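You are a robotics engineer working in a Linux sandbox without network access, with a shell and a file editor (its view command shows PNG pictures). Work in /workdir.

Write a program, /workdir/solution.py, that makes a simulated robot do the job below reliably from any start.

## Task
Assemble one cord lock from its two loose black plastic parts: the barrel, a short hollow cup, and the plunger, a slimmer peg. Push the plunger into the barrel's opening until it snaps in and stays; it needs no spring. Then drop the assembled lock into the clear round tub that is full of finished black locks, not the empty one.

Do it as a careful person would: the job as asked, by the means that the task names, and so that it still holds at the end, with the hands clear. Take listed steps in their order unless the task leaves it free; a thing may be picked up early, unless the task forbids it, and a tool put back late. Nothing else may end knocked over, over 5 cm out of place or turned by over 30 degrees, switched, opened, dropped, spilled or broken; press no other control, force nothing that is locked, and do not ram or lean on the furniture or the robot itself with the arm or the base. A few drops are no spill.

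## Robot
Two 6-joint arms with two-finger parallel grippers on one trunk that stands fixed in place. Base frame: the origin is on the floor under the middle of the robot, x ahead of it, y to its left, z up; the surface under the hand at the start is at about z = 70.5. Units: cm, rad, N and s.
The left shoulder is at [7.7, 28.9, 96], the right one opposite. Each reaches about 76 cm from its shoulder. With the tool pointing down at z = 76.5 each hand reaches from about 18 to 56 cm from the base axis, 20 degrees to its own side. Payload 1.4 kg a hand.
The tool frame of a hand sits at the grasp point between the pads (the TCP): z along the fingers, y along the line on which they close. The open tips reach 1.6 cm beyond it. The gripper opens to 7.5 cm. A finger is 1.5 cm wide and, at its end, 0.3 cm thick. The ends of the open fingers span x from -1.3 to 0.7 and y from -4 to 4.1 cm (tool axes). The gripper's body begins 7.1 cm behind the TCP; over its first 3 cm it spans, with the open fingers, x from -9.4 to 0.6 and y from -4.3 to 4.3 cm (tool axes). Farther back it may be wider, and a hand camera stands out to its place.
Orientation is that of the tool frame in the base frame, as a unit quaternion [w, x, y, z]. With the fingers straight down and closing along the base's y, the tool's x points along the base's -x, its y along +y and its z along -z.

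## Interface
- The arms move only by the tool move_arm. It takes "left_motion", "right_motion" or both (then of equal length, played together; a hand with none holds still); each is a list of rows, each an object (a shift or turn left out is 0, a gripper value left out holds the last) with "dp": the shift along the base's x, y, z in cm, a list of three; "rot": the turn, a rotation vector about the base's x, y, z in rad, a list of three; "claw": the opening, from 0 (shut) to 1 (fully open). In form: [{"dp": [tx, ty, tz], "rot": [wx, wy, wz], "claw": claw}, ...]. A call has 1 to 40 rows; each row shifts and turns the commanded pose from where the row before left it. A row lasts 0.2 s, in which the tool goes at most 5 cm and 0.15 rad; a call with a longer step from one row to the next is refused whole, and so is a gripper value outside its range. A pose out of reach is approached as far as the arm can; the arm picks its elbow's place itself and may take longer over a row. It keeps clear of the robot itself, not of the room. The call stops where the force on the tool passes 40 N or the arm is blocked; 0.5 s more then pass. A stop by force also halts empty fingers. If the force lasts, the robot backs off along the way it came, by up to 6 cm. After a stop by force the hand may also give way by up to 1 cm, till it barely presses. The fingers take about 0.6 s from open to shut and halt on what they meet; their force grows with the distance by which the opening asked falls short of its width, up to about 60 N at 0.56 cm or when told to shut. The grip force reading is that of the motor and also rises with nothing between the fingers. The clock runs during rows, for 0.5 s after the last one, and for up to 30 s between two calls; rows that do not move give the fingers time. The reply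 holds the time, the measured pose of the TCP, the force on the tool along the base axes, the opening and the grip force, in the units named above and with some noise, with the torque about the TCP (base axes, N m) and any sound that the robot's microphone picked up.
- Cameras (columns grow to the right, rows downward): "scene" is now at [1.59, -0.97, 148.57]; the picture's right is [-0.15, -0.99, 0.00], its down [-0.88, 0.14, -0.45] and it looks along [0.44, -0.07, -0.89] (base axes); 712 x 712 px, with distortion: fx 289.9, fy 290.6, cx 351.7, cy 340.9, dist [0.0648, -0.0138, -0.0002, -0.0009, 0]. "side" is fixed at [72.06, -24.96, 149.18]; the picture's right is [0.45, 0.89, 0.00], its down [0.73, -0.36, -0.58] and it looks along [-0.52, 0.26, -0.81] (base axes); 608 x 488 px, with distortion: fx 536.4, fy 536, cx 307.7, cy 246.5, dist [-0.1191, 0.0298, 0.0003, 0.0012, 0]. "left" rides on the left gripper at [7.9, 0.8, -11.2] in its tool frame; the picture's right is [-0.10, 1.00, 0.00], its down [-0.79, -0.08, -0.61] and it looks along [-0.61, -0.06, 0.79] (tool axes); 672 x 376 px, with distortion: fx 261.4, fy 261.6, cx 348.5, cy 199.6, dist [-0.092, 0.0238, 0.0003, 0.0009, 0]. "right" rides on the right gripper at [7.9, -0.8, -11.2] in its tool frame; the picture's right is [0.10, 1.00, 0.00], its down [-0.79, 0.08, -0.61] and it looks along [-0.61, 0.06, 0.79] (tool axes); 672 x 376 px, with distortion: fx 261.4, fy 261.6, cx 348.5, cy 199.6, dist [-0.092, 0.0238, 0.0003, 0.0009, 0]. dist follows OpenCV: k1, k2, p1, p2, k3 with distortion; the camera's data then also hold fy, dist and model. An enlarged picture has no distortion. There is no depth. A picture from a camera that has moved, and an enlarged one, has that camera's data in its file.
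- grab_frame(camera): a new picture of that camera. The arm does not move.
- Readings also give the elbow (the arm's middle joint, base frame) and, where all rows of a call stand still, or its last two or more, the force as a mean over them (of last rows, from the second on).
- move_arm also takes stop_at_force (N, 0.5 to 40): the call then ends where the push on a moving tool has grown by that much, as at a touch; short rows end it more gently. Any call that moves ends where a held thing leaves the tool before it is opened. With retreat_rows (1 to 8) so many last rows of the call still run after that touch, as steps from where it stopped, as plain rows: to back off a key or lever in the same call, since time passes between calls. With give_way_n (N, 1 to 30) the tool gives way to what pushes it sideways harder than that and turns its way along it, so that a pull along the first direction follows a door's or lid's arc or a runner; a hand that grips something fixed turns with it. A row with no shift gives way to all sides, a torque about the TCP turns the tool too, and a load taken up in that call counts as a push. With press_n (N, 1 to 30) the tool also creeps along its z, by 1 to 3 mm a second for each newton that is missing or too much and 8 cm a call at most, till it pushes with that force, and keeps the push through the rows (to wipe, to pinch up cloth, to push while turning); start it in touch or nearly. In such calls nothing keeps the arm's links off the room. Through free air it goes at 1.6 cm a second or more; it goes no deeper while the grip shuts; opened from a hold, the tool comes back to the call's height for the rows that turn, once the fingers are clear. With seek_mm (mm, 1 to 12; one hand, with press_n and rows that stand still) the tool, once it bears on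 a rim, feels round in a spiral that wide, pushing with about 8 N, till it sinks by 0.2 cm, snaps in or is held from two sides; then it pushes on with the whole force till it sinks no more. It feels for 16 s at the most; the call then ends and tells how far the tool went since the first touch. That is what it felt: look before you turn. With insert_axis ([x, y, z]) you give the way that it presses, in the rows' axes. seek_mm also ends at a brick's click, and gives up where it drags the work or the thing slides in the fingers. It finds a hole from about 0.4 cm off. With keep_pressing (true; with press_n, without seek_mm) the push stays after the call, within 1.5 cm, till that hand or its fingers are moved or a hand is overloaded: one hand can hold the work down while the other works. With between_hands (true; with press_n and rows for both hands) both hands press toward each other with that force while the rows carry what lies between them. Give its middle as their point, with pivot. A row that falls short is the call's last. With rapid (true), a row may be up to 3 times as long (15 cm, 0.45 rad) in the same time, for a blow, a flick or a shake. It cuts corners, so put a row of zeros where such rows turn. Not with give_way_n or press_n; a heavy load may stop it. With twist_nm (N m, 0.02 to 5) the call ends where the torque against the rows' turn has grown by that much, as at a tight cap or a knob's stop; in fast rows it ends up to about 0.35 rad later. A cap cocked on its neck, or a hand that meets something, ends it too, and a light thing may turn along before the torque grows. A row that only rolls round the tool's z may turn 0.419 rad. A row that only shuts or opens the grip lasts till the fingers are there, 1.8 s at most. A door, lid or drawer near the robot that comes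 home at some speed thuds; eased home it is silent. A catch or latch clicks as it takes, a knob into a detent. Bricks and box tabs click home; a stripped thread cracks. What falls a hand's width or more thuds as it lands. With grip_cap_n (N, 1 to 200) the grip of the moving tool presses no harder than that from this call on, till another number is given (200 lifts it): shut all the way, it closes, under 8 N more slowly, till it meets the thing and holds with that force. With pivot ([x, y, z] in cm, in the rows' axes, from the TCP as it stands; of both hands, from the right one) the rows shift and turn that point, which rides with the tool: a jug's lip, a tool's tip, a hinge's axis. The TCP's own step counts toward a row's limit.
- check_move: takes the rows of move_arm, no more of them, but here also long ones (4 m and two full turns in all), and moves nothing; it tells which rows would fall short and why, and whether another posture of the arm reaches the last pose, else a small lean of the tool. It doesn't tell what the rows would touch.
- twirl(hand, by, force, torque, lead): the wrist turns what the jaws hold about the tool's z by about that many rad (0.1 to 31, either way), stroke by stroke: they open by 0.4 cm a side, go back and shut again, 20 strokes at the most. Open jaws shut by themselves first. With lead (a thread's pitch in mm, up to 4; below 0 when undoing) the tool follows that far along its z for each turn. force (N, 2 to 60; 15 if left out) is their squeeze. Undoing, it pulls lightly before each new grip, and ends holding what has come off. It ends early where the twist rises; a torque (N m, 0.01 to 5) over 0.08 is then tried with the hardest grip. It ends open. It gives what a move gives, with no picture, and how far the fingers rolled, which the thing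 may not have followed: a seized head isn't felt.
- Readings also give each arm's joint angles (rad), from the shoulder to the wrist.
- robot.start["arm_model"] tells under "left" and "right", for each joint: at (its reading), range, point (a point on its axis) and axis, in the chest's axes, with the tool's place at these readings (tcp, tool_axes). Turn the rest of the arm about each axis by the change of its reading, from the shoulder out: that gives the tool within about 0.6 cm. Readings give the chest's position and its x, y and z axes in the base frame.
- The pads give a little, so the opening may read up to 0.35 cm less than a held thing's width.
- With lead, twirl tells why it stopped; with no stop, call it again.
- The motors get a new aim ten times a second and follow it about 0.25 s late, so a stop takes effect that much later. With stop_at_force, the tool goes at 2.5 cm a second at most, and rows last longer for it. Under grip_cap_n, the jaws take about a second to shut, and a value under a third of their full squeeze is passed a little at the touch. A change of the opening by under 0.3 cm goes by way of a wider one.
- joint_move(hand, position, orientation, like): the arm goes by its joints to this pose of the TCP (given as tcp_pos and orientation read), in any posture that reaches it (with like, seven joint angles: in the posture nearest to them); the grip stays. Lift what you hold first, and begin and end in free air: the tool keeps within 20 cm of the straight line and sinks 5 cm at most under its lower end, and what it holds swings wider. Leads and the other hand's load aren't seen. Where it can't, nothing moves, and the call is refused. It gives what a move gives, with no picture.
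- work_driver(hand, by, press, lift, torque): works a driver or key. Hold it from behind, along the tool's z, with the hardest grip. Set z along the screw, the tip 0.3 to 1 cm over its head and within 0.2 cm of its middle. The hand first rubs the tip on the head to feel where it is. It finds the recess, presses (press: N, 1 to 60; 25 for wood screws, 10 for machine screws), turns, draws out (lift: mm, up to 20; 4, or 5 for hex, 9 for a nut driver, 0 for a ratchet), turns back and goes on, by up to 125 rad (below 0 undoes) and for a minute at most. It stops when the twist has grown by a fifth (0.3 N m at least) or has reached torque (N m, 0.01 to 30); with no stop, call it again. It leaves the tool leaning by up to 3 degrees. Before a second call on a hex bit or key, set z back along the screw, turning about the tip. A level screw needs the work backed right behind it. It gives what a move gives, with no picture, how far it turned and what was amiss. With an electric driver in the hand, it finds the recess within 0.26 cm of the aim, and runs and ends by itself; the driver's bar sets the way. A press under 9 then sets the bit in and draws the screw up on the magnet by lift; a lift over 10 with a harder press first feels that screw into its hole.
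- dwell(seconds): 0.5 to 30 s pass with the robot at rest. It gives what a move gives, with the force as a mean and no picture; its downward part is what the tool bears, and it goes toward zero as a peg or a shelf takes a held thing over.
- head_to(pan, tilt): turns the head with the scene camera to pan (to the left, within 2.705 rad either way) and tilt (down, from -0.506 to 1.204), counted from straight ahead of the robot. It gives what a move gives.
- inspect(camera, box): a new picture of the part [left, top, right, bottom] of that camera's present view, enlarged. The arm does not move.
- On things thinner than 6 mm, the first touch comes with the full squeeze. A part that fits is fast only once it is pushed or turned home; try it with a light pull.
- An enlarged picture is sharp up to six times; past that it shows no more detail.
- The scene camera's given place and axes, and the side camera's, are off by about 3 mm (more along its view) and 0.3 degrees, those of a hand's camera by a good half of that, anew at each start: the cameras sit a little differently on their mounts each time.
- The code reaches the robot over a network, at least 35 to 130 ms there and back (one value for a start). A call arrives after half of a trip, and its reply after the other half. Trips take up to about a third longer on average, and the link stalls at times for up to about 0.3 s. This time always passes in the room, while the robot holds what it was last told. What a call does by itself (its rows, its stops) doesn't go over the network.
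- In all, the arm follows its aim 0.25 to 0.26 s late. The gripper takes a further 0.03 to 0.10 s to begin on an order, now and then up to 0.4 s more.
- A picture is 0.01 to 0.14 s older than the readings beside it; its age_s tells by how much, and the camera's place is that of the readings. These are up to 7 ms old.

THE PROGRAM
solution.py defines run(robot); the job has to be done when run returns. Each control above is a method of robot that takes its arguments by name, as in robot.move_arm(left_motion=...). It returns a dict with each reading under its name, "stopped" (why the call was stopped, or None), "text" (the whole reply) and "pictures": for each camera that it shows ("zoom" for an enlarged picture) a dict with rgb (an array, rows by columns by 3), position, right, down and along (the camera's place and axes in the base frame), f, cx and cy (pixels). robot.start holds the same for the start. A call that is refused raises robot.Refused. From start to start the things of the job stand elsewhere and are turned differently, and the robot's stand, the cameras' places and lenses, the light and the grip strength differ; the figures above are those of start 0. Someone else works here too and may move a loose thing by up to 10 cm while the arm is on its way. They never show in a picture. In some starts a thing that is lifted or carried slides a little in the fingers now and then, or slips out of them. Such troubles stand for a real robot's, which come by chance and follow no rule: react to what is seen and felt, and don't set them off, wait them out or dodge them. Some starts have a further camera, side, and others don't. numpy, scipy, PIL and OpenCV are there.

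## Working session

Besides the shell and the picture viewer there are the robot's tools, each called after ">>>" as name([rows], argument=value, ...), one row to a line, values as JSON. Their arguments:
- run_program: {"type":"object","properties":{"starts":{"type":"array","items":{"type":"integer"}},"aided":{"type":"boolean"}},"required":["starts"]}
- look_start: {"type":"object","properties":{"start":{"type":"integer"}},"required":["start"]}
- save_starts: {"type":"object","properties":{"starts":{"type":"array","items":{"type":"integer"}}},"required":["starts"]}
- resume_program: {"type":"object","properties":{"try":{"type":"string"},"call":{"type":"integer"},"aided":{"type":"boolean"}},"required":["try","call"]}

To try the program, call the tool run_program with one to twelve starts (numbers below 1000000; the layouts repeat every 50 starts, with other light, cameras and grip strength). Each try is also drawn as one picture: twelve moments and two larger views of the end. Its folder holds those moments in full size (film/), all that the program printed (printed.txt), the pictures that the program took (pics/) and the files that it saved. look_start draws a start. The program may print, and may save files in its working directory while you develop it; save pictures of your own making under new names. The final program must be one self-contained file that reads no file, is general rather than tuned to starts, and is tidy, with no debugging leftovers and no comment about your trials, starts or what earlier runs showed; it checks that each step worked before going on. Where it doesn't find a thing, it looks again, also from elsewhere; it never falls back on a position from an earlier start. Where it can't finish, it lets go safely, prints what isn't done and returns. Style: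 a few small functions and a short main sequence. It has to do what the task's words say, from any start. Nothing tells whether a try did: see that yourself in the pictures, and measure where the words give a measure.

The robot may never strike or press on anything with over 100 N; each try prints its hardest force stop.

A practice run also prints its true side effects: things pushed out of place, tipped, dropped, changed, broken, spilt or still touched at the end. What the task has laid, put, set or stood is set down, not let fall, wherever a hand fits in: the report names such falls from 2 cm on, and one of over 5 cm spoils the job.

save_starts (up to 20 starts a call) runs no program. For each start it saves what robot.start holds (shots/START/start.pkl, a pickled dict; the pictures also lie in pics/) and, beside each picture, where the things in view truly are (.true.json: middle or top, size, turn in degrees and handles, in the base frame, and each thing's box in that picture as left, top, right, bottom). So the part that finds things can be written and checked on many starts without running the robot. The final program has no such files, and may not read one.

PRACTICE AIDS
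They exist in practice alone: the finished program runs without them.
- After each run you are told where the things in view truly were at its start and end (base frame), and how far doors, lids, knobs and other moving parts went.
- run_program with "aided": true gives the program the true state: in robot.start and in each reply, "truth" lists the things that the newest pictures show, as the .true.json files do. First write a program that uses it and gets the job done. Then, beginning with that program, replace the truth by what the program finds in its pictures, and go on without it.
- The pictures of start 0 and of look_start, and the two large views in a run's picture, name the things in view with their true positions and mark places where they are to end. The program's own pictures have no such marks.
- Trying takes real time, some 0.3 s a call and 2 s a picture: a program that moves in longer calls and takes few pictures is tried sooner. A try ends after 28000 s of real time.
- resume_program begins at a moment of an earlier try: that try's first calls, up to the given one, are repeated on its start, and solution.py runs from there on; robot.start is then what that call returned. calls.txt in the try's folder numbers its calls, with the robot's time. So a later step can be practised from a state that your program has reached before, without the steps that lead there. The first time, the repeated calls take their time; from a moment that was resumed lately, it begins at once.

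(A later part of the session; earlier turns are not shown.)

```bash
cd /workdir && ls && cat core.py && cat dbg.py && cat body.py
```

```text
an1.py
an2.py
body.py
core.py
dbg.py
fit0.py
fit1.py
kin.py
lib0.py
lib1.py
mont.py
pics
runs
shots
solution.py
start0
summ.py
tile.py
tips.py
v
import cv2
import numpy as np
from scipy.ndimage import map_coordinates
from scipy.spatial.transform import Rotation

UP = np.array([0.0, 0.0, 1.0])
JOINTS = [0, 1, 3, 4, 5, 6]
FINGERTIP = np.array([0.55, 0.0, 1.6])
BARREL = {"solids": [[(.52, .02), (.71, .21), (.82, .48), (.895, .75), (.845, 1.0), (.665, 1.33), (.50, 1.5)]],
          "bore": [(.453, 1.5)], "length": 1.5}
PLUNGER = {"solids": [[(.36, 0), (.387, .04), (.387, 1.3)], [(.51, 1.2), (.53, 1.33), (.48, 1.46)]], "length": 1.46}


def unit(v):
    return np.asarray(v, float) / np.linalg.norm(v)


def turn(rotvec):
    return cv2.Rodrigues(np.asarray(rotvec, float))[0]


def rotvec(matrix):
    return Rotation.from_matrix(matrix).as_rotvec()


def swing(a, b):
    """The shortest turn that takes direction a to direction b."""
    normal = np.cross(a, b)
    return turn(normal / (np.linalg.norm(normal) + 1e-12) * np.arctan2(np.linalg.norm(normal), np.dot(a, b)))


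def heading(yaw, rise=0.0):
    return np.array([np.cos(yaw) * np.cos(rise), np.sin(yaw) * np.cos(rise), np.sin(rise)])


def attitude(yaw, tilt):
    return turn([0, 0, yaw]) @ turn([0, -tilt, 0]) @ np.diag([-1.0, 1.0, -1.0])


class View:
    def __init__(self, pic):
        self.rgb = pic["rgb"]
        self.eye = np.array(pic["position"], float)
        self.axes = Rotation.from_matrix(np.array([pic["right"], pic["down"], pic["along"]]).T).as_matrix()
        self.f = np.array([pic["f"], pic.get("fy", pic["f"])])
        self.centre = np.array([pic["cx"], pic["cy"]])
        self.dist = np.array(pic.get("dist", np.zeros(5)), float)
        self.light = cv2.GaussianBlur(np.sqrt(self.rgb[..., 0] + np.float32(4)), (0, 0), 1.0)

    def project(self, points):
        v = (points - self.eye) @ self.axes
        xy = v[..., :2] / v[..., 2:]
        r2 = (xy ** 2).sum(-1, keepdims=True)
        return xy * (1 + self.dist[0] * r2 + self.dist[1] * r2 ** 2) * self.f + self.centre

    def ray(self, uv):
        """Direction through a pixel of an undistorted picture, with depth 1."""
        return self.axes @ np.append((uv - self.centre) / self.f, 1.0)

    def moved(self, eye, axes):
        other = View.__new__(View)
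        other.__dict__.update(self.__dict__, eye=eye, axes=axes)
        return other


class Arm:
    def __init__(self, robot, side):
        self.robot, self.side, self.reply = robot, side, robot.start
        model, chest = robot.start["arm_model"][side], np.array(robot.start["chest position"])
        self.zero, self.range = np.array(model["at"])[JOINTS], np.array(model["range"])[JOINTS]
        self.pivots = np.array(model["point"])[JOINTS] + chest
        self.hinges = [unit(model["axis"][j]) for j in JOINTS]
        self.tcp0 = model["tcp"] + chest
        self.axes0 = Rotation.from_matrix(np.array(model["tool_axes"]).T).as_matrix()
        self.aim = self.pose()
        self.lens = View(robot.start["pictures"][side])
        self.mount = self.axes0.T @ (self.lens.eye - self.aim[0]), self.axes0.T @ self.lens.axes
        self.tip = FINGERTIP.copy()

    def read(self, name):
        return np.array(self.reply[f"{self.side}_{name}"])

    def pose(self):
        return self.read("tcp_pos"), Rotation.from_quat(np.roll(self.read("orientation"), -1)).as_matrix()

    def forward(self, q):
        rot, shift, pivots, hinges = np.eye(3), np.zeros(3), [], []
        for pivot, hinge, angle in zip(self.pivots, self.hinges, q - self.zero):
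            pivots.append(rot @ pivot + shift)
            hinges.append(rot @ hinge)
            rot = rot @ turn(hinge * angle)
            shift = pivots[-1] - rot @ pivot
        tcp = rot @ self.tcp0 + shift
        return tcp, rot @ self.axes0, np.vstack([np.cross(hinges, tcp - pivots).T, np.transpose(hinges)])

    def solve(self, tcp, axes):
        q = self.zero.copy()
        for _ in range(40):
            at, rot, jac = self.forward(q)
            error = np.r_[tcp - at, 20 * rotvec(axes @ rot.T)]
            if np.linalg.norm(error) < 1e-3:
                return q
            jac[3:] *= 20
            step = np.linalg.solve(jac.T @ jac + 0.05 * np.eye(6), jac.T @ error)
            q = np.clip(q + step * min(1, 0.4 / np.abs(step).max()), *self.range.T)
        return None

    def move(self, *poses, claw=None, step=3.0, rest=1, **options):
        rows = []
        for tcp, axes in poses:
            shift, spin = tcp - self.aim[0], rotvec(axes @ self.aim[1].T)
            n = int(max(np.linalg.norm(shift) / step, np.linalg.norm(spin) / 0.12)) + 1
            rows += [{"dp": (shift / n).tolist(), "rot": (spin / n).tolist()} for _ in range(n)]
            self.aim = tcp, axes
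        rows += [{"dp": [0, 0, 0]} for _ in range(rest)]
        if claw is not None:
            rows[0]["claw"] = claw
        for i in range(0, len(rows), 40):
            self.reply = self.robot.move_arm(**{f"{self.side}_motion": rows[i:i + 40]}, **options)
            if self.reply["stopped"]:
                print("STOP", self.reply["stopped"])
                self.aim = self.pose()
                return False
        return True

    def look(self, point, zoom):
        tcp, axes = self.pose()
        uv = self.lens.moved(tcp + axes @ self.mount[0], axes @ self.mount[1]).project(point)
        return enlarge(self.robot, self.side, self.lens, uv, zoom)

    def seen_from(self, view):
        """The tool's pose at which a picture of this hand was taken."""
        axes = view.axes @ self.mount[1].T
        return view.eye - axes @ self.mount[0], axes


def enlarge(robot, camera, lens, uv, zoom):
    size = np.array(lens.rgb.shape[1::-1])
    half = size / zoom / 2
    uv = np.clip(uv, half, size - half)
    return View(robot.inspect(camera=camera, box=np.r_[uv - half, uv + half].clip(0).tolist())["pictures"]["zoom"])


def rings(profile):
    angles = np.linspace(0, 2 * np.pi, 40, endpoint=False)
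    return np.vstack([np.c_[r * np.cos(angles), r * np.sin(angles), np.full(40, h)] for r, h in profile])


def hull(view, profile, foot, axis):
    points = foot + rings(profile) @ swing(UP, axis).T
    return points[cv2.convexHull(view.project(points).astype(np.float32), returnPoints=False)[:, 0]]


def silhouette(view, shape, foot, axis):
    mask = np.zeros(view.light.shape, np.uint8)
    for profile in shape["solids"]:
        cv2.fillConvexPoly(mask, np.int32(view.project(hull(view, profile, foot, axis)) * 16), 1, shift=4)
    return mask


def outline(view, profile, foot, axis):
    """Evenly spaced points of a convex solid's outline, with their outward normals in the picture."""
    points = hull(view, profile, foot, axis)
    points = np.vstack([points, points[:1]])
    sides = np.diff(view.project(points), axis=0)
    lengths = np.linalg.norm(sides, axis=1)
    ends = np.r_[0, np.cumsum(lengths)]
    along = np.arange(0, ends[-1], 2.5)
    k = np.searchsorted(ends, along, side="right") - 1
    share = ((along - ends[k]) / lengths[k])[:, None]
    return points[k] * (1 - share) + points[k + 1] * share, np.c_[sides[k, 1], -sides[k, 0]] / lengths[k, None]


def edges(view, uv, normals, reach):
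    """Where along each normal the picture brightens most, and how strongly."""
    steps = np.arange(-reach - 0.5, reach + 0.6, 0.5)
    spots = uv[:, None] + steps[:, None] * normals[:, None]
    values = map_coordinates(view.light, [spots[..., 1], spots[..., 0]], order=1, mode="nearest")
    rise, steps = values[:, 2:] - values[:, :-2], steps[1:-1]
    k = np.argmax(rise * (1 - 0.5 * (steps / reach) ** 2), axis=1).clip(1, len(steps) - 2)
    a, b, c = (rise[np.arange(len(k)), k + d] for d in (-1, 0, 1))
    return steps[k] + 0.5 * np.clip(0.5 * (a - c) / np.minimum(a - 2 * b + c, -1e-6), -1, 1), b


def covered(mask, uv):
    return map_coordinates(mask, uv.T[::-1], order=0, cval=1) > 0


def match(view, shape, foot, axis, slack):
    """Slides the shape's silhouette over the picture, up to slack cm: (contrast, foot) of the best place."""
    depth = (foot - view.eye) @ view.axes[:, 2]
    pixels = view.f[0] / depth
    shrink = min(1.0, 24 / pixels)
    light = np.log(cv2.resize(view.light, None, fx=shrink, fy=shrink, interpolation=cv2.INTER_AREA))
    uv = view.project(foot)
    stamp = view.moved(view.eye, view.axes)
    stamp.f, stamp.centre, stamp.light = view.f * shrink, (view.centre - uv) * shrink + 70, np.zeros((141, 141))
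    inside = silhouette(stamp, shape, foot, axis)
    ring = cv2.dilate(inside, np.ones((7, 7))) - inside
    score = cv2.filter2D(light, -1, np.float32(ring / ring.sum() - inside / inside.sum()))
    rows, cols = np.indices(score.shape)
    score[np.hypot(cols - uv[0] * shrink, rows - uv[1] * shrink) > slack * pixels * shrink] = 0
    _, contrast, _, best = cv2.minMaxLoc(score)
    return contrast, view.eye + depth * view.ray((np.array(best) + 0.5) / shrink - 0.5)


def fit(views, shape, foot, axis, slack=1.0, sway=0.1, reach=0.12, spans=None, hidden=None):
    """Fits the shape's outline to the edges in one or more pictures: (foot, axis, share of the outline found)."""
    first_foot, first_axis = foot, axis
    for shrink in (1, 1, .7, .5, .35, .25, .25, .2, .2):
        rows, misses, hits = [], [], []
        for i, view in enumerate(views):
            pixels = view.f[0] / ((foot - view.eye) @ view.axes[:, 2])
            window = max(2.0, reach * shrink * pixels)
            own = cv2.erode(silhouette(view, shape, foot, axis), np.ones((5, 5)))
            low, high = spans[i] if spans else (-1, 9)
            contours = [(solid, 0.3) for solid in shape["solids"]]
            if "bore" in shape and shrink < 1 and axis @ unit(view.eye - foot) > 0.15:
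                contours.append((shape["bore"], 0.08))
            for profile, least in contours:
                points, normals = outline(view, profile, foot, axis)
                uv, height = view.project(points), (points - foot) @ axis
                keep = (height > low) & (height < high) & ~covered(own * (len(profile) > 1), uv)
                if hidden:
                    keep &= ~covered(hidden[i], uv)
                points, normals, uv = points[keep], normals[keep], uv[keep]
                miss, strength = edges(view, uv, normals, window)
                good = strength > least
                nudges = [0.01 * d + 0 * points for d in np.eye(3)] + [np.cross(0.01 * d, points - foot) for d in np.eye(3)]
                rows.append(np.array([((view.project(points + d) - uv) * normals).sum(1) * 100 for d in nudges]).T[good])
                misses.append(miss[good])
                hits.append(good & (np.abs(miss) < 1.6))
        jac, miss = np.vstack(rows), np.concatenate(misses)
        prior = np.diag([4 / slack] * 3 + [4 / sway] * 3)
        pull = prior @ np.r_[first_foot - foot, np.cross(axis, first_axis)]
        change = np.zeros(6)
        for _ in range(5):
            weight = 1 / (1 + ((miss - jac @ change) / (0.4 + 3 * shrink ** 2)) ** 2)
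            change = np.linalg.solve(jac.T * weight @ jac + prior ** 2, jac.T * weight @ miss + prior @ pull)
        foot, axis = foot + change[:3], turn(change[3:]) @ axis
    hits = np.concatenate(hits)
    return foot, axis, hits.sum() / max(len(hits), 20)


def calibrate_tip(arm):
    """Finds where the open fingertips truly lie as this hand's camera sees them."""
    tcp, axes = arm.pose()
    view = arm.look(tcp + axes @ FINGERTIP, 3.5)
    tcp, axes = arm.seen_from(view)
    half = axes[:, 1] * (arm.read("gripper_width") / 2 + 0.16)
    rows, sides = [], []
    for end in (half, -half):
        tip = tcp + axes @ FINGERTIP + end
        u, v = np.int32(view.project(tip))
        patch = view.light[v - 35:v + 55, u - 60:u + 60]
        dark = patch < (np.percentile(patch, 5) + np.percentile(patch, 60)) / 2
        _, labels = cv2.connectedComponents(dark.astype(np.uint8))
        finger = labels == np.bincount(labels[-1], dark[-1]).argmax()
        top = np.flatnonzero(finger.any(1))[0]
        ray = unit(view.ray(np.array([u - 60 + np.nonzero(finger[top:top + 7])[1].mean(), v - 35 + top - 0.5])))
        across = np.eye(3) - np.outer(ray, ray)
        rows.append(across)
        sides.append(across @ (view.eye - tip))
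    shift = np.linalg.lstsq(np.vstack(rows), np.concatenate(sides), rcond=None)[0]
    print("tip", axes.T @ shift, np.abs(np.vstack(rows) @ shift - np.concatenate(sides)).max())
    arm.tip = FINGERTIP + axes.T @ shift
import pickle
np.set_printoptions(precision=3,suppress=True,linewidth=200)
_n=[0]
def draw(tag,view,*things):
    im=(255*(view.rgb[...,::-1]/255.)**.6).astype(np.uint8).copy()
    for shape,foot,axis in things:
        for pr in shape['solids']+([shape['bore']] if 'bore' in shape else []):
            uv=view.project(hull(view,pr,foot,axis))
            for k in range(len(uv)):
                a,b=uv[k],uv[(k+1)%len(uv)]; n=max(1,int(np.linalg.norm(b-a)/5))
                for t in np.arange(n)/n:
                    x,y=np.round(a+(b-a)*t).astype(int)
                    if 0<=y<im.shape[0] and 0<=x<im.shape[1]: im[y,x]=(0,255,0)
    _n[0]+=1; cv2.imwrite('d%03d_%s.jpg'%(_n[0],tag),im,[1,92])
def truth(r): return {t['name']:np.array(t['centre']) for t in r['truth']}
def find(arm,shape,foot,axis=UP,zoom=3,slack=3,span=None):
    v=arm.look(foot+.75*axis,zoom)
    c,f=match(v,shape,foot,axis,slack)
    f,a,q=fit([v],shape,f,axis,slack=2,reach=.2,spans=[span or (.1,9)])
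    print('find',round(c,2),f,np.degrees(a[:2]),round(q,2)); draw('find',v,(shape,f,a))
    return v,f,a
def level(view,foot,axis):
    R=swing(axis,UP); return view.moved(R@(view.eye-foot),R@view.axes)
def run(robot):
    L=Arm(robot,'left'); W=Arm(robot,'right')
    T=truth(robot.start); B=T['lock barrel']-[0,0,.7]; P=T['lock plunger']-[0,0,.7]
    yawof=lambda X:np.arctan2(X[1]-30,X[0]-6)
    tilt=.7; R=attitude(yawof(P),tilt); h=heading(yawof(P))
    L.move((P-3*h+[0,0,12]-R@L.tip,R),(P-3*h+[0,0,5]-R@L.tip,R))
    calibrate_tip(L)
    v,P,a=find(L,PLUNGER,P)
    R=swing(UP,a)@R
    lag=np.array([0,0,.45])
    corner=1.05
    for hgt in (1.5,0,0,0,0):
        goal=P+a*(corner+hgt)-R@L.tip
        L.move((goal+[0,0,2]-lag,R),(goal-lag,R),claw=.36,step=1)
        lag=L.pose()[0]-L.aim[0]
        v,P,a=find(L,PLUNGER,P,a,zoom=5.5,slack=1)
        tcp,ax=L.seen_from(v); err=tcp+ax@L.tip-(P+a*corner)
        print('lag',lag,'err',err,'roll',np.degrees(ax[:,1]@a))
        if hgt==0 and np.linalg.norm(err)<.13: break
    # watcher
    def watch(X,az,el=.42,d=28):
        Rw=attitude(az,.8); eye=X+[0,0,1.5]-d*heading(az,-el)
        tcp=eye-Rw@W.mount[0]; print('watch',tcp,W.solve(tcp,Rw))
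        W.move((tcp+[0,0,6],Rw),(tcp,Rw),rest=3)
    watch(P,yawof(P)+1.4)
    vw,Pw,aw=find(W,PLUNGER,P,zoom=3,slack=4)
    draw('w',W.look(Pw+[0,0,1.2],6))
    L.move(claw=0,rest=6)
    print('width',L.read('gripper_width'),L.read('grip_force'))
    draw('w',W.look(Pw+[0,0,1.2],6))
    v,P,a=find(L,PLUNGER,P,a,zoom=5.5,slack=.5)
    tcp,ax=L.seen_from(v); held=ax.T@(P-tcp),ax.T@a
    L.move((L.aim[0]+[0,0,3],R),step=1)
    tcp,ax=L.pose()
    v,P,a=find(L,PLUNGER,tcp+ax@held[0],ax@held[1],zoom=5.5,slack=.5,span=(-1,9))
    tcp,ax=L.seen_from(v); print('held',held); held=ax.T@(P-tcp),ax.T@a; print('held',held)
    draw('w',W.look(Pw+[0,0,3.2],6))
    R=turn([0,0,yawof(B)-yawof(P)])@R
    L.move((B+[0,0,3.5]-R@held[0],R))
    watch(B,yawof(B)+1.6)
    v,B,b=find(L,BARREL,B,span=(.5,9))
    vw,Bw,bw=find(W,BARREL,B,zoom=3,slack=4,span=(.5,9))
    vw,Bw,bw=find(W,BARREL,Bw,bw,zoom=6,slack=1,span=(.5,9))
    goal=B+b*2.3-R@held[0]
    L.move((goal+[0,0,2]-lag,R),(goal-lag,R),step=1)
    v,B,b=find(L,BARREL,B+0,b,zoom=4.5,slack=1,span=(.5,9))
    draw('w',W.look(Bw+[0,0,1.5],6))
    pickle.dump(dict(held=held,tip=L.tip,aimL=L.aim,aimW=W.aim,B=B,b=b,Bw=Bw,bw=bw),open('state.pkl','wb'))
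```

```bash
cd /workdir && ls runs runs/009_start4 && cat runs/009_start4/printed.txt && cat tile.py
```

```text
runs:
003_start0
004_start0
005_start0
006_start13
006_start63
007_start0
007_start4
008_start0
008_start4
009_start4

runs/009_start4:
calls.txt
d001_find.jpg
d002_find.jpg
d003_find.jpg
d004_find.jpg
d005_find.jpg
d006_find.jpg
d007_find.jpg
d008_w.jpg
d009_w.jpg
d010_find.jpg
d011_find.jpg
d012_w.jpg
d013_find.jpg
d014_find.jpg
d015_find.jpg
d016_find.jpg
d017_w.jpg
film
film.png
pics
printed.txt
solution.py
state.pkl
tip [ 0.082  0.079 -0.093] 0.0023750416408525703
find 0.64 [53.938 -0.393 71.243] [1.085 2.263] 0.99
find 0.74 [53.738 -0.374 71.225] [1.433 2.702] 0.98
lag [-0.09  -0.108  0.48 ] err [ 0.061 -0.049  1.558] roll 1.0533513441936957
find 0.74 [53.737 -0.277 71.182] [1.544 2.586] 1.0
lag [ 0.163 -0.144  0.686] err [ 0.162 -0.108  0.26 ] roll 0.973205828184103
find 0.75 [53.683 -0.265 71.175] [1.844 2.514] 0.99
lag [ 0.204 -0.175  0.856] err [ 0.018 -0.037  0.233] roll 1.0415842706843461
find 0.75 [53.66  -0.247 71.175] [1.723 2.581] 0.99
lag [ 0.123 -0.117  0.723] err [-0.109  0.011 -0.131] roll 1.0429404945429126
find 0.75 [53.67  -0.261 71.182] [1.708 2.636] 0.98
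lag [ 0.009 -0.058  0.58 ] err [-0.189  0.057 -0.139] roll 1.076105044822666
watch [45.096 -8.655 82.002] [ 0.419  0.442  2.149 -0.205  1.277 -0.298]
find 0.35 [54.229 -0.566 71.138] [-0.542  0.492] 0.47
width 0.0 40.4
find 0.58 [53.948 -0.582 71.165] [1.822 2.574] 0.8
find 0.22 [53.968 -0.491 71.841] [2.822 2.28 ] 0.27
held (array([1.063, 0.073, 2.586]), array([-0.661,  0.014, -0.751]))
held (array([1.337, 0.101, 3.535]), array([-0.659,  0.019, -0.752]))
watch [29.063 -1.071 81.32 ] [ 0.871  0.234  2.522 -0.411  1.49  -0.078]
find 0.64 [35.906  7.833 70.874] [1.164 2.255] 1.0
find 0.64 [36.345  8.71  70.968] [-0.199  0.55 ] 1.0
find 0.62 [36.505  8.941 70.868] [-1.227  0.19 ] 0.98
find 0.67 [35.75   7.902 70.878] [1.223 2.962] 0.93
import sys, cv2, numpy as np, os
def tile(files,out,cols=2,gamma=1.0,scale=1.0):
    ims=[]
    for f in files:
        im=cv2.imread(f)
        if gamma!=1: im=(255*(im/255.)**gamma).astype(np.uint8)
        if scale!=1: im=cv2.resize(im,None,fx=scale,fy=scale,interpolation=cv2.INTER_AREA)
        cv2.putText(im,os.path.basename(f)[:-4],(4,14),0,.5,(0,255,0),1); ims.append(im)
    h=max(i.shape[0] for i in ims); w=max(i.shape[1] for i in ims)
    rows=(len(ims)+cols-1)//cols
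    M=np.zeros((rows*h,cols*w,3),np.uint8)
    for k,im in enumerate(ims): M[k//cols*h:k//cols*h+im.shape[0],k%cols*w:k%cols*w+im.shape[1]]=im
    cv2.imwrite(out,M)
if __name__=='__main__':
    tile(sys.argv[5:],sys.argv[1],int(sys.argv[2]),float(sys.argv[3]),float(sys.argv[4]))
```

```bash
cd /workdir && python3 tile.py v/a.png 2 1 1 runs/009_start4/d00[6-9]*.jpg runs/009_start4/d01[012]*.jpg runs/009_start4/d017*.jpg
```

```text
(no output)
```

View /workdir/v/a.png

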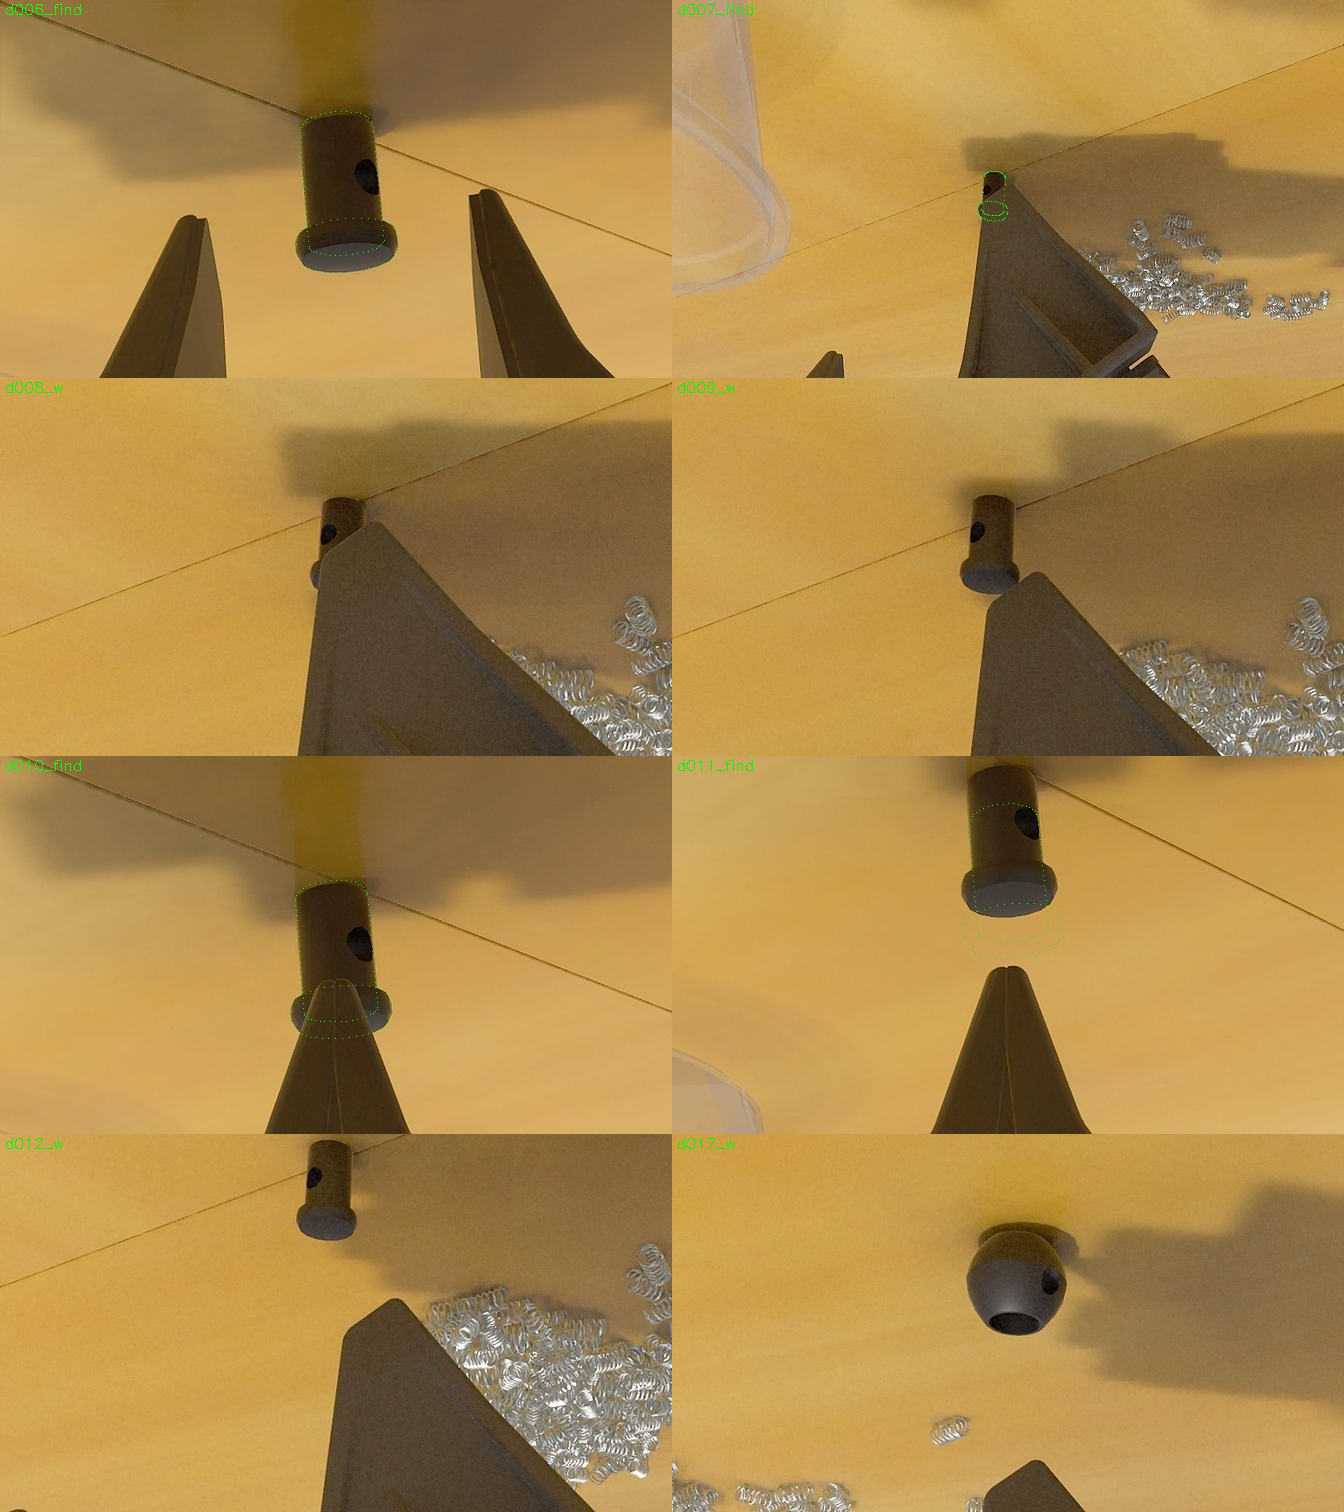

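```bash
cd /workdir && python3 - <<'E'
import json,glob,collections
c=collections.Counter()
for f in glob.glob('shots/*/pics/*scene*.true.json')+glob.glob('shots/*/*.true.json'):
    d=json.load(open(f))
    for t in (d if isinstance(d,list) else d['things']):
        if 'lock ' in t['name']: c[(t['name'],str(t.get('size')))]+=1
print(c)
E
sed -i 's/^PLUNGER = .*/PLUNGER = {"solids": [[(.37, 0), (.4, .04), (.4, 1.3)], [(.525, 1.24), (.546, 1.37), (.495, 1.5)]], "length": 1.5}/' core.py
sed -i 's/corner=1.05/corner=.92/' body.py; cat core.py dbg.py body.py > solution.py
```

```text
Counter({('lock barrel', '[1.8, 1.8, 1.5]'): 40, ('lock plunger', '[1.1, 1.0, 1.5]'): 39})
```

>>> run_program(starts=[4], aided=true)

```text
start 4: the program ran to its end; ended at 23 s after 24 calls; force stops 0; side effects: plunger is still touched; picture: runs/010_start4/film.png
truly, at the start (base frame, cm): lock barrel middle [36.3, 8.5, 71.2], turned -168.0 degrees; tub of cord locks middle [31.3, -12.5, 73.8], turned -119.0 degrees; empty clear tub middle [56.2, -15.5, 73.8], turned -90.0 degrees; bag of springs middle [35.4, -40.2, 71.7]; lock plunger middle [54.5, 0.0, 71.2], turned -90.0 degrees; kitchen scale tare button middle [56.9, -39.0, 72.4], slid to -0.0 (shut 0.0, open 0.2); kitchen scale middle [65.5, -33.5, 71.4], turned -90.0 degrees
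truly, at the end (base frame, cm): lock barrel middle [36.3, 8.5, 71.2], turned -168.0 degrees; tub of cord locks middle [31.3, -12.5, 73.8], turned -119.0 degrees; lock plunger middle [36.5, 8.4, 73.6], turned -93.0 degrees; lock spring middle [42.2, 15.3, 70.7], turned 110.0 degrees; lock spring coils middle [42.7, 15.4, 70.7], slid to 0.0 (shut 0.0, open 0.7); lock spring middle [48.1, 18.1, 70.7], turned 161.0 degrees; lock spring coils middle [48.3, 18.6, 70.7], slid to 0.0 (shut 0.0, open 0.7); lock spring coils middle [48.9, 17.8, 70.7], slid to 0.0 (shut 0.0, open 0.7); lock spring middle [49.4, 17.7, 70.7], turned -100.0 degrees; lock spring middle [49.0, 18.9, 70.7], turned -150.0 degrees; lock spring coils middle [48.7, 19.3, 70.7], slid to 0.0 (shut 0.0, open 0.7); lock spring middle [50.5, 17.2, 70.7], turned -162.0 degrees; lock spring middle [49.7, 18.5, 70.7], turned 169.0 degrees; lock spring coils middle [50.3, 17.7, 70.7], slid to 0.0 (shut 0.0, open 0.7); lock spring coils middle [49.8, 18.9, 70.7], slid to 0.0 (shut 0.0, open 0.7); lock spring middle [50.7, 18.6, 70.7], turned 106.0 degrees
truly, parts that move: kitchen scale tare button slides from 0 (shut) to 2 (open) mm: -0 at the start, -0 to -0 on the way, -0 at the end; lock spring coils slides from 0 (shut) to 7 (open) mm: 0 at the start, 0 to 0 on the way, 0 at the end
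tip [ 0.082  0.079 -0.093] 0.0023750416408525703
find 0.64 [54.294 -0.648 70.978] [0.916 2.222] 0.99
find 0.73 [54.09 -0.66 70.99] [0.83 3.04] 0.99
lag [-0.171 -0.045  0.425] err [-0.017  0.04   1.48 ] roll 0.9959742067994177
find 0.73 [54.101 -0.544 71.03 ] [0.915 3.122] 0.97
lag [-0.114  0.037  0.468] err [-0.039 -0.023  0.035] roll 1.1009621606378694
watch [45.527 -8.938 81.85 ] [ 0.407  0.454  2.137 -0.202  1.269 -0.307]
find 0.23 [55.111 -0.81  74.924] [ 0.35  -0.423] 0.31
width 0.95 51.9
find 0.5 [54.196 -0.7   70.945] [0.401 3.499] 0.77
find 0.66 [54.149 -0.658 72.797] [1.833 3.232] 0.78
held (array([1.157, 0.046, 2.388]), array([-0.629,  0.018, -0.777]))
held (array([1.151, 0.042, 2.401]), array([-0.644,  0.026, -0.764]))
watch [29.063 -1.071 81.32 ] [ 0.871  0.234  2.522 -0.411  1.49  -0.078]
find 0.68 [35.865  7.826 70.899] [1.118 2.35 ] 1.0
find 0.61 [36.282  8.592 71.023] [-0.067  0.333] 1.0
find 0.6 [36.573  9.018 70.815] [-1.501 -0.089] 0.98
find 0.73 [35.735  7.885 70.874] [1.02  3.118] 0.91
```

```bash
cd /workdir && ls runs/010_start4; python3 tile.py v/a.png 2 1 1 runs/010_start4/d00[5-9]*.jpg runs/010_start4/d01[0456]*.jpg
```

```text
calls.txt
d001_find.jpg
d002_find.jpg
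d003_find.jpg
d004_find.jpg
d005_w.jpg
d006_w.jpg
d007_find.jpg
d008_find.jpg
d009_w.jpg
d010_find.jpg
d011_find.jpg
d012_find.jpg
d013_find.jpg
d014_w.jpg
film
film.png
pics
printed.txt
solution.py
state.pkl
```

View /workdir/v/a.png

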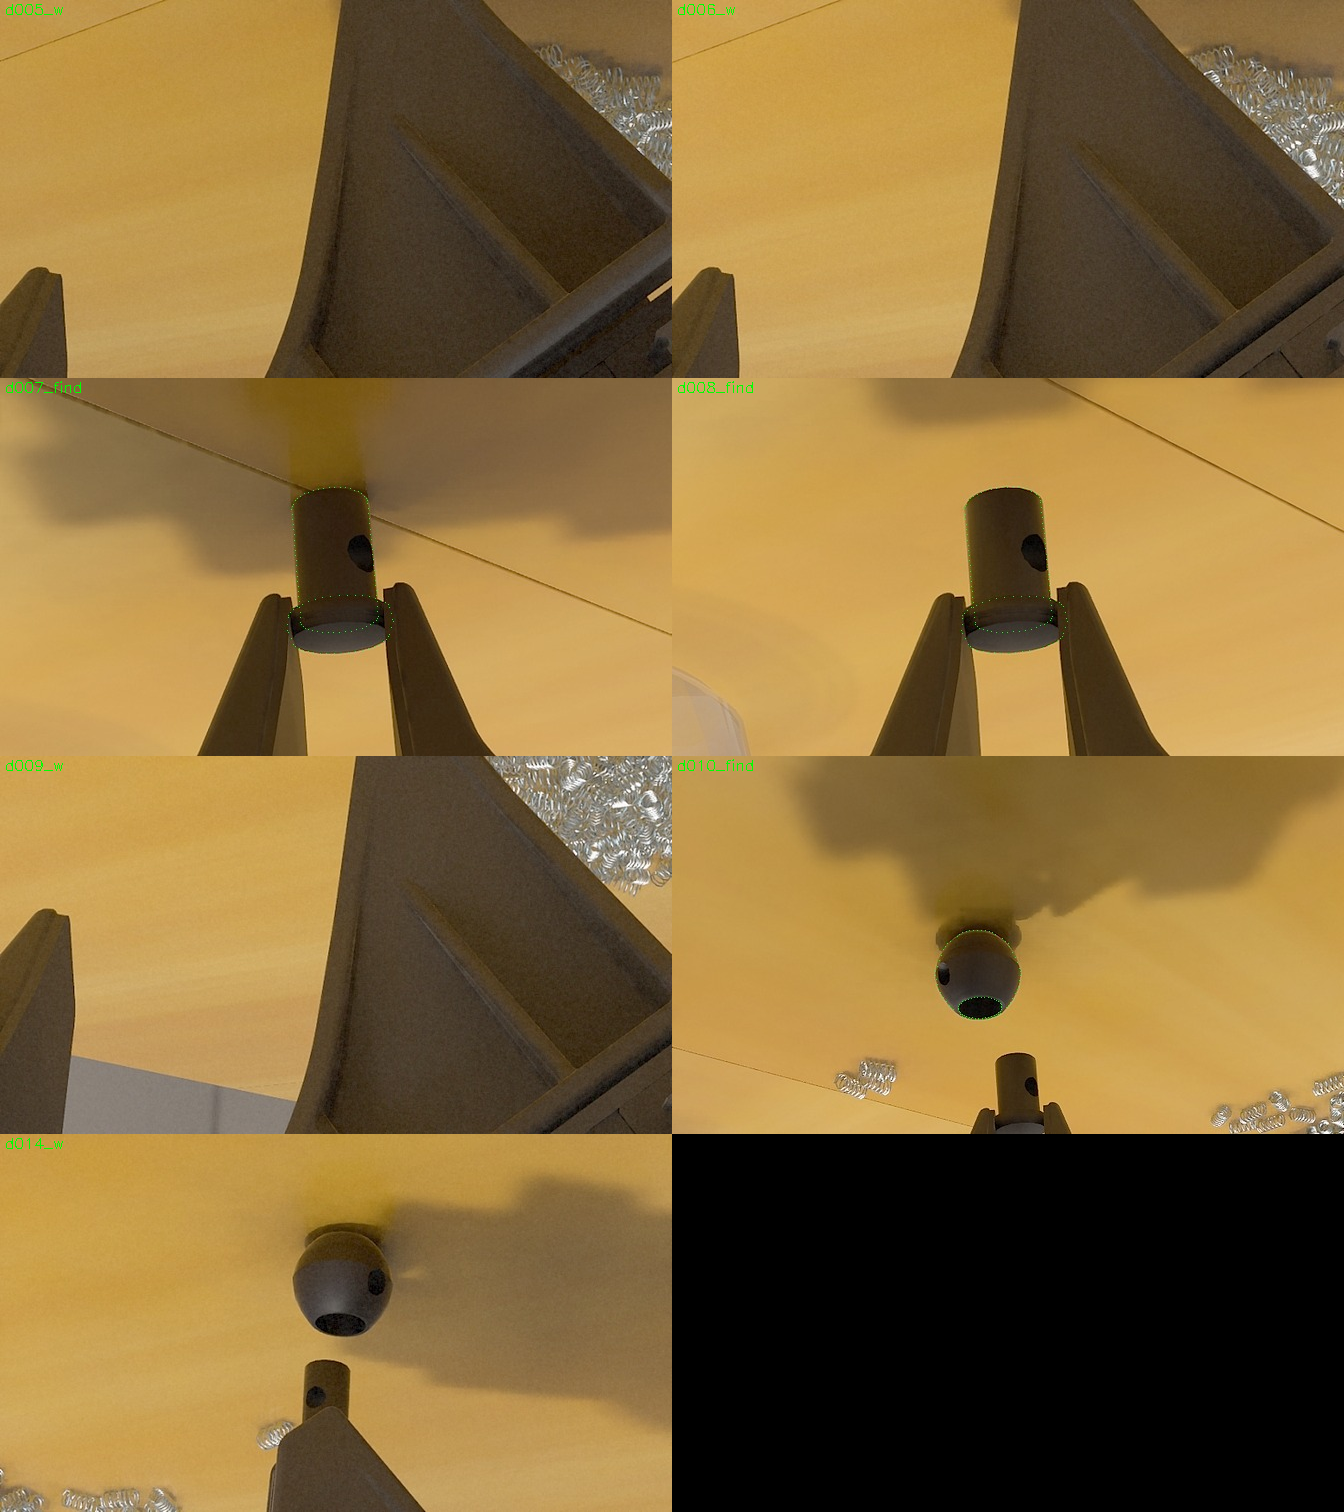

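```bash
cd /workdir && ls shots/0 shots/0/pics 2>/dev/null; python3 - <<'E'
import json,glob,numpy as np
np.set_printoptions(precision=1,suppress=True)
L={}
for s in range(40):
    T={}
    for f in glob.glob(f'shots/{s}/**/*.true.json',recursive=True):
        d=json.load(open(f))
        for t in (d if isinstance(d,list) else d['things']):
            T[t['name']]=np.array(t.get('centre',t.get('middle',[0,0,0])))
    B=T.get('lock barrel'); P=T.get('lock plunger'); U=T.get('tub of cord locks'); E=T.get('empty clear tub')
    if P is None: P=E-[1.7,-15.5,0]
    L[s]=dict(B=B[:2].tolist(),P=P[:2].tolist(),U=U[:2].tolist(),E=E[:2].tolist())
    D=lambda X,y:np.hypot(X[0]-6,X[1]-y)
    print(s,'P',P[:2],'B',B[:2],'U',U[:2],'| B-P',(B-P)[:2],'U-P',(U-P)[:2],'| DL P %.0f B %.0f U %.0f  DR P %.0f B %.0f  B-U %.0f'%(D(P,30),D(B,30),D(U,30),D(P,-30),D(B,-30),np.linalg.norm((B-U)[:2])))
json.dump(L,open('layouts.json','w'))
E
```

```text
shots/0:
pics
start.pkl

shots/0/pics:
000_left.json
000_left.png
000_left.true.json
000_right.json
000_right.png
000_right.true.json
000_scene.json
000_scene.png
000_scene.true.json
000_side.json
000_side.png
000_side.true.json
0 P [54.5  0. ] B [37.7  8.3] U [ 35.5 -17.6] | B-P [-16.8   8.3] U-P [-19.  -17.6] | DL P 57 B 38 U 56  DR P 57 B 50  B-U 26
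1 P [64.5 -5. ] B [66.6  3.7] U [ 41.3 -19.6] | B-P [2.1 8.7] U-P [-23.2 -14.6] | DL P 68 B 66 U 61  DR P 64 B 69  B-U 34
2 P [64.5  5. ] B [43.3 19.8] U [40.  -8.5] | B-P [-21.2  14.8] U-P [-24.5 -13.5] | DL P 64 B 39 U 51  DR P 68 B 62  B-U 28Traceback (most recent call last):
  File "<stdin>", line 11, in <module>
TypeError: unsupported operand type(s) for -: 'NoneType' and 'list'
```

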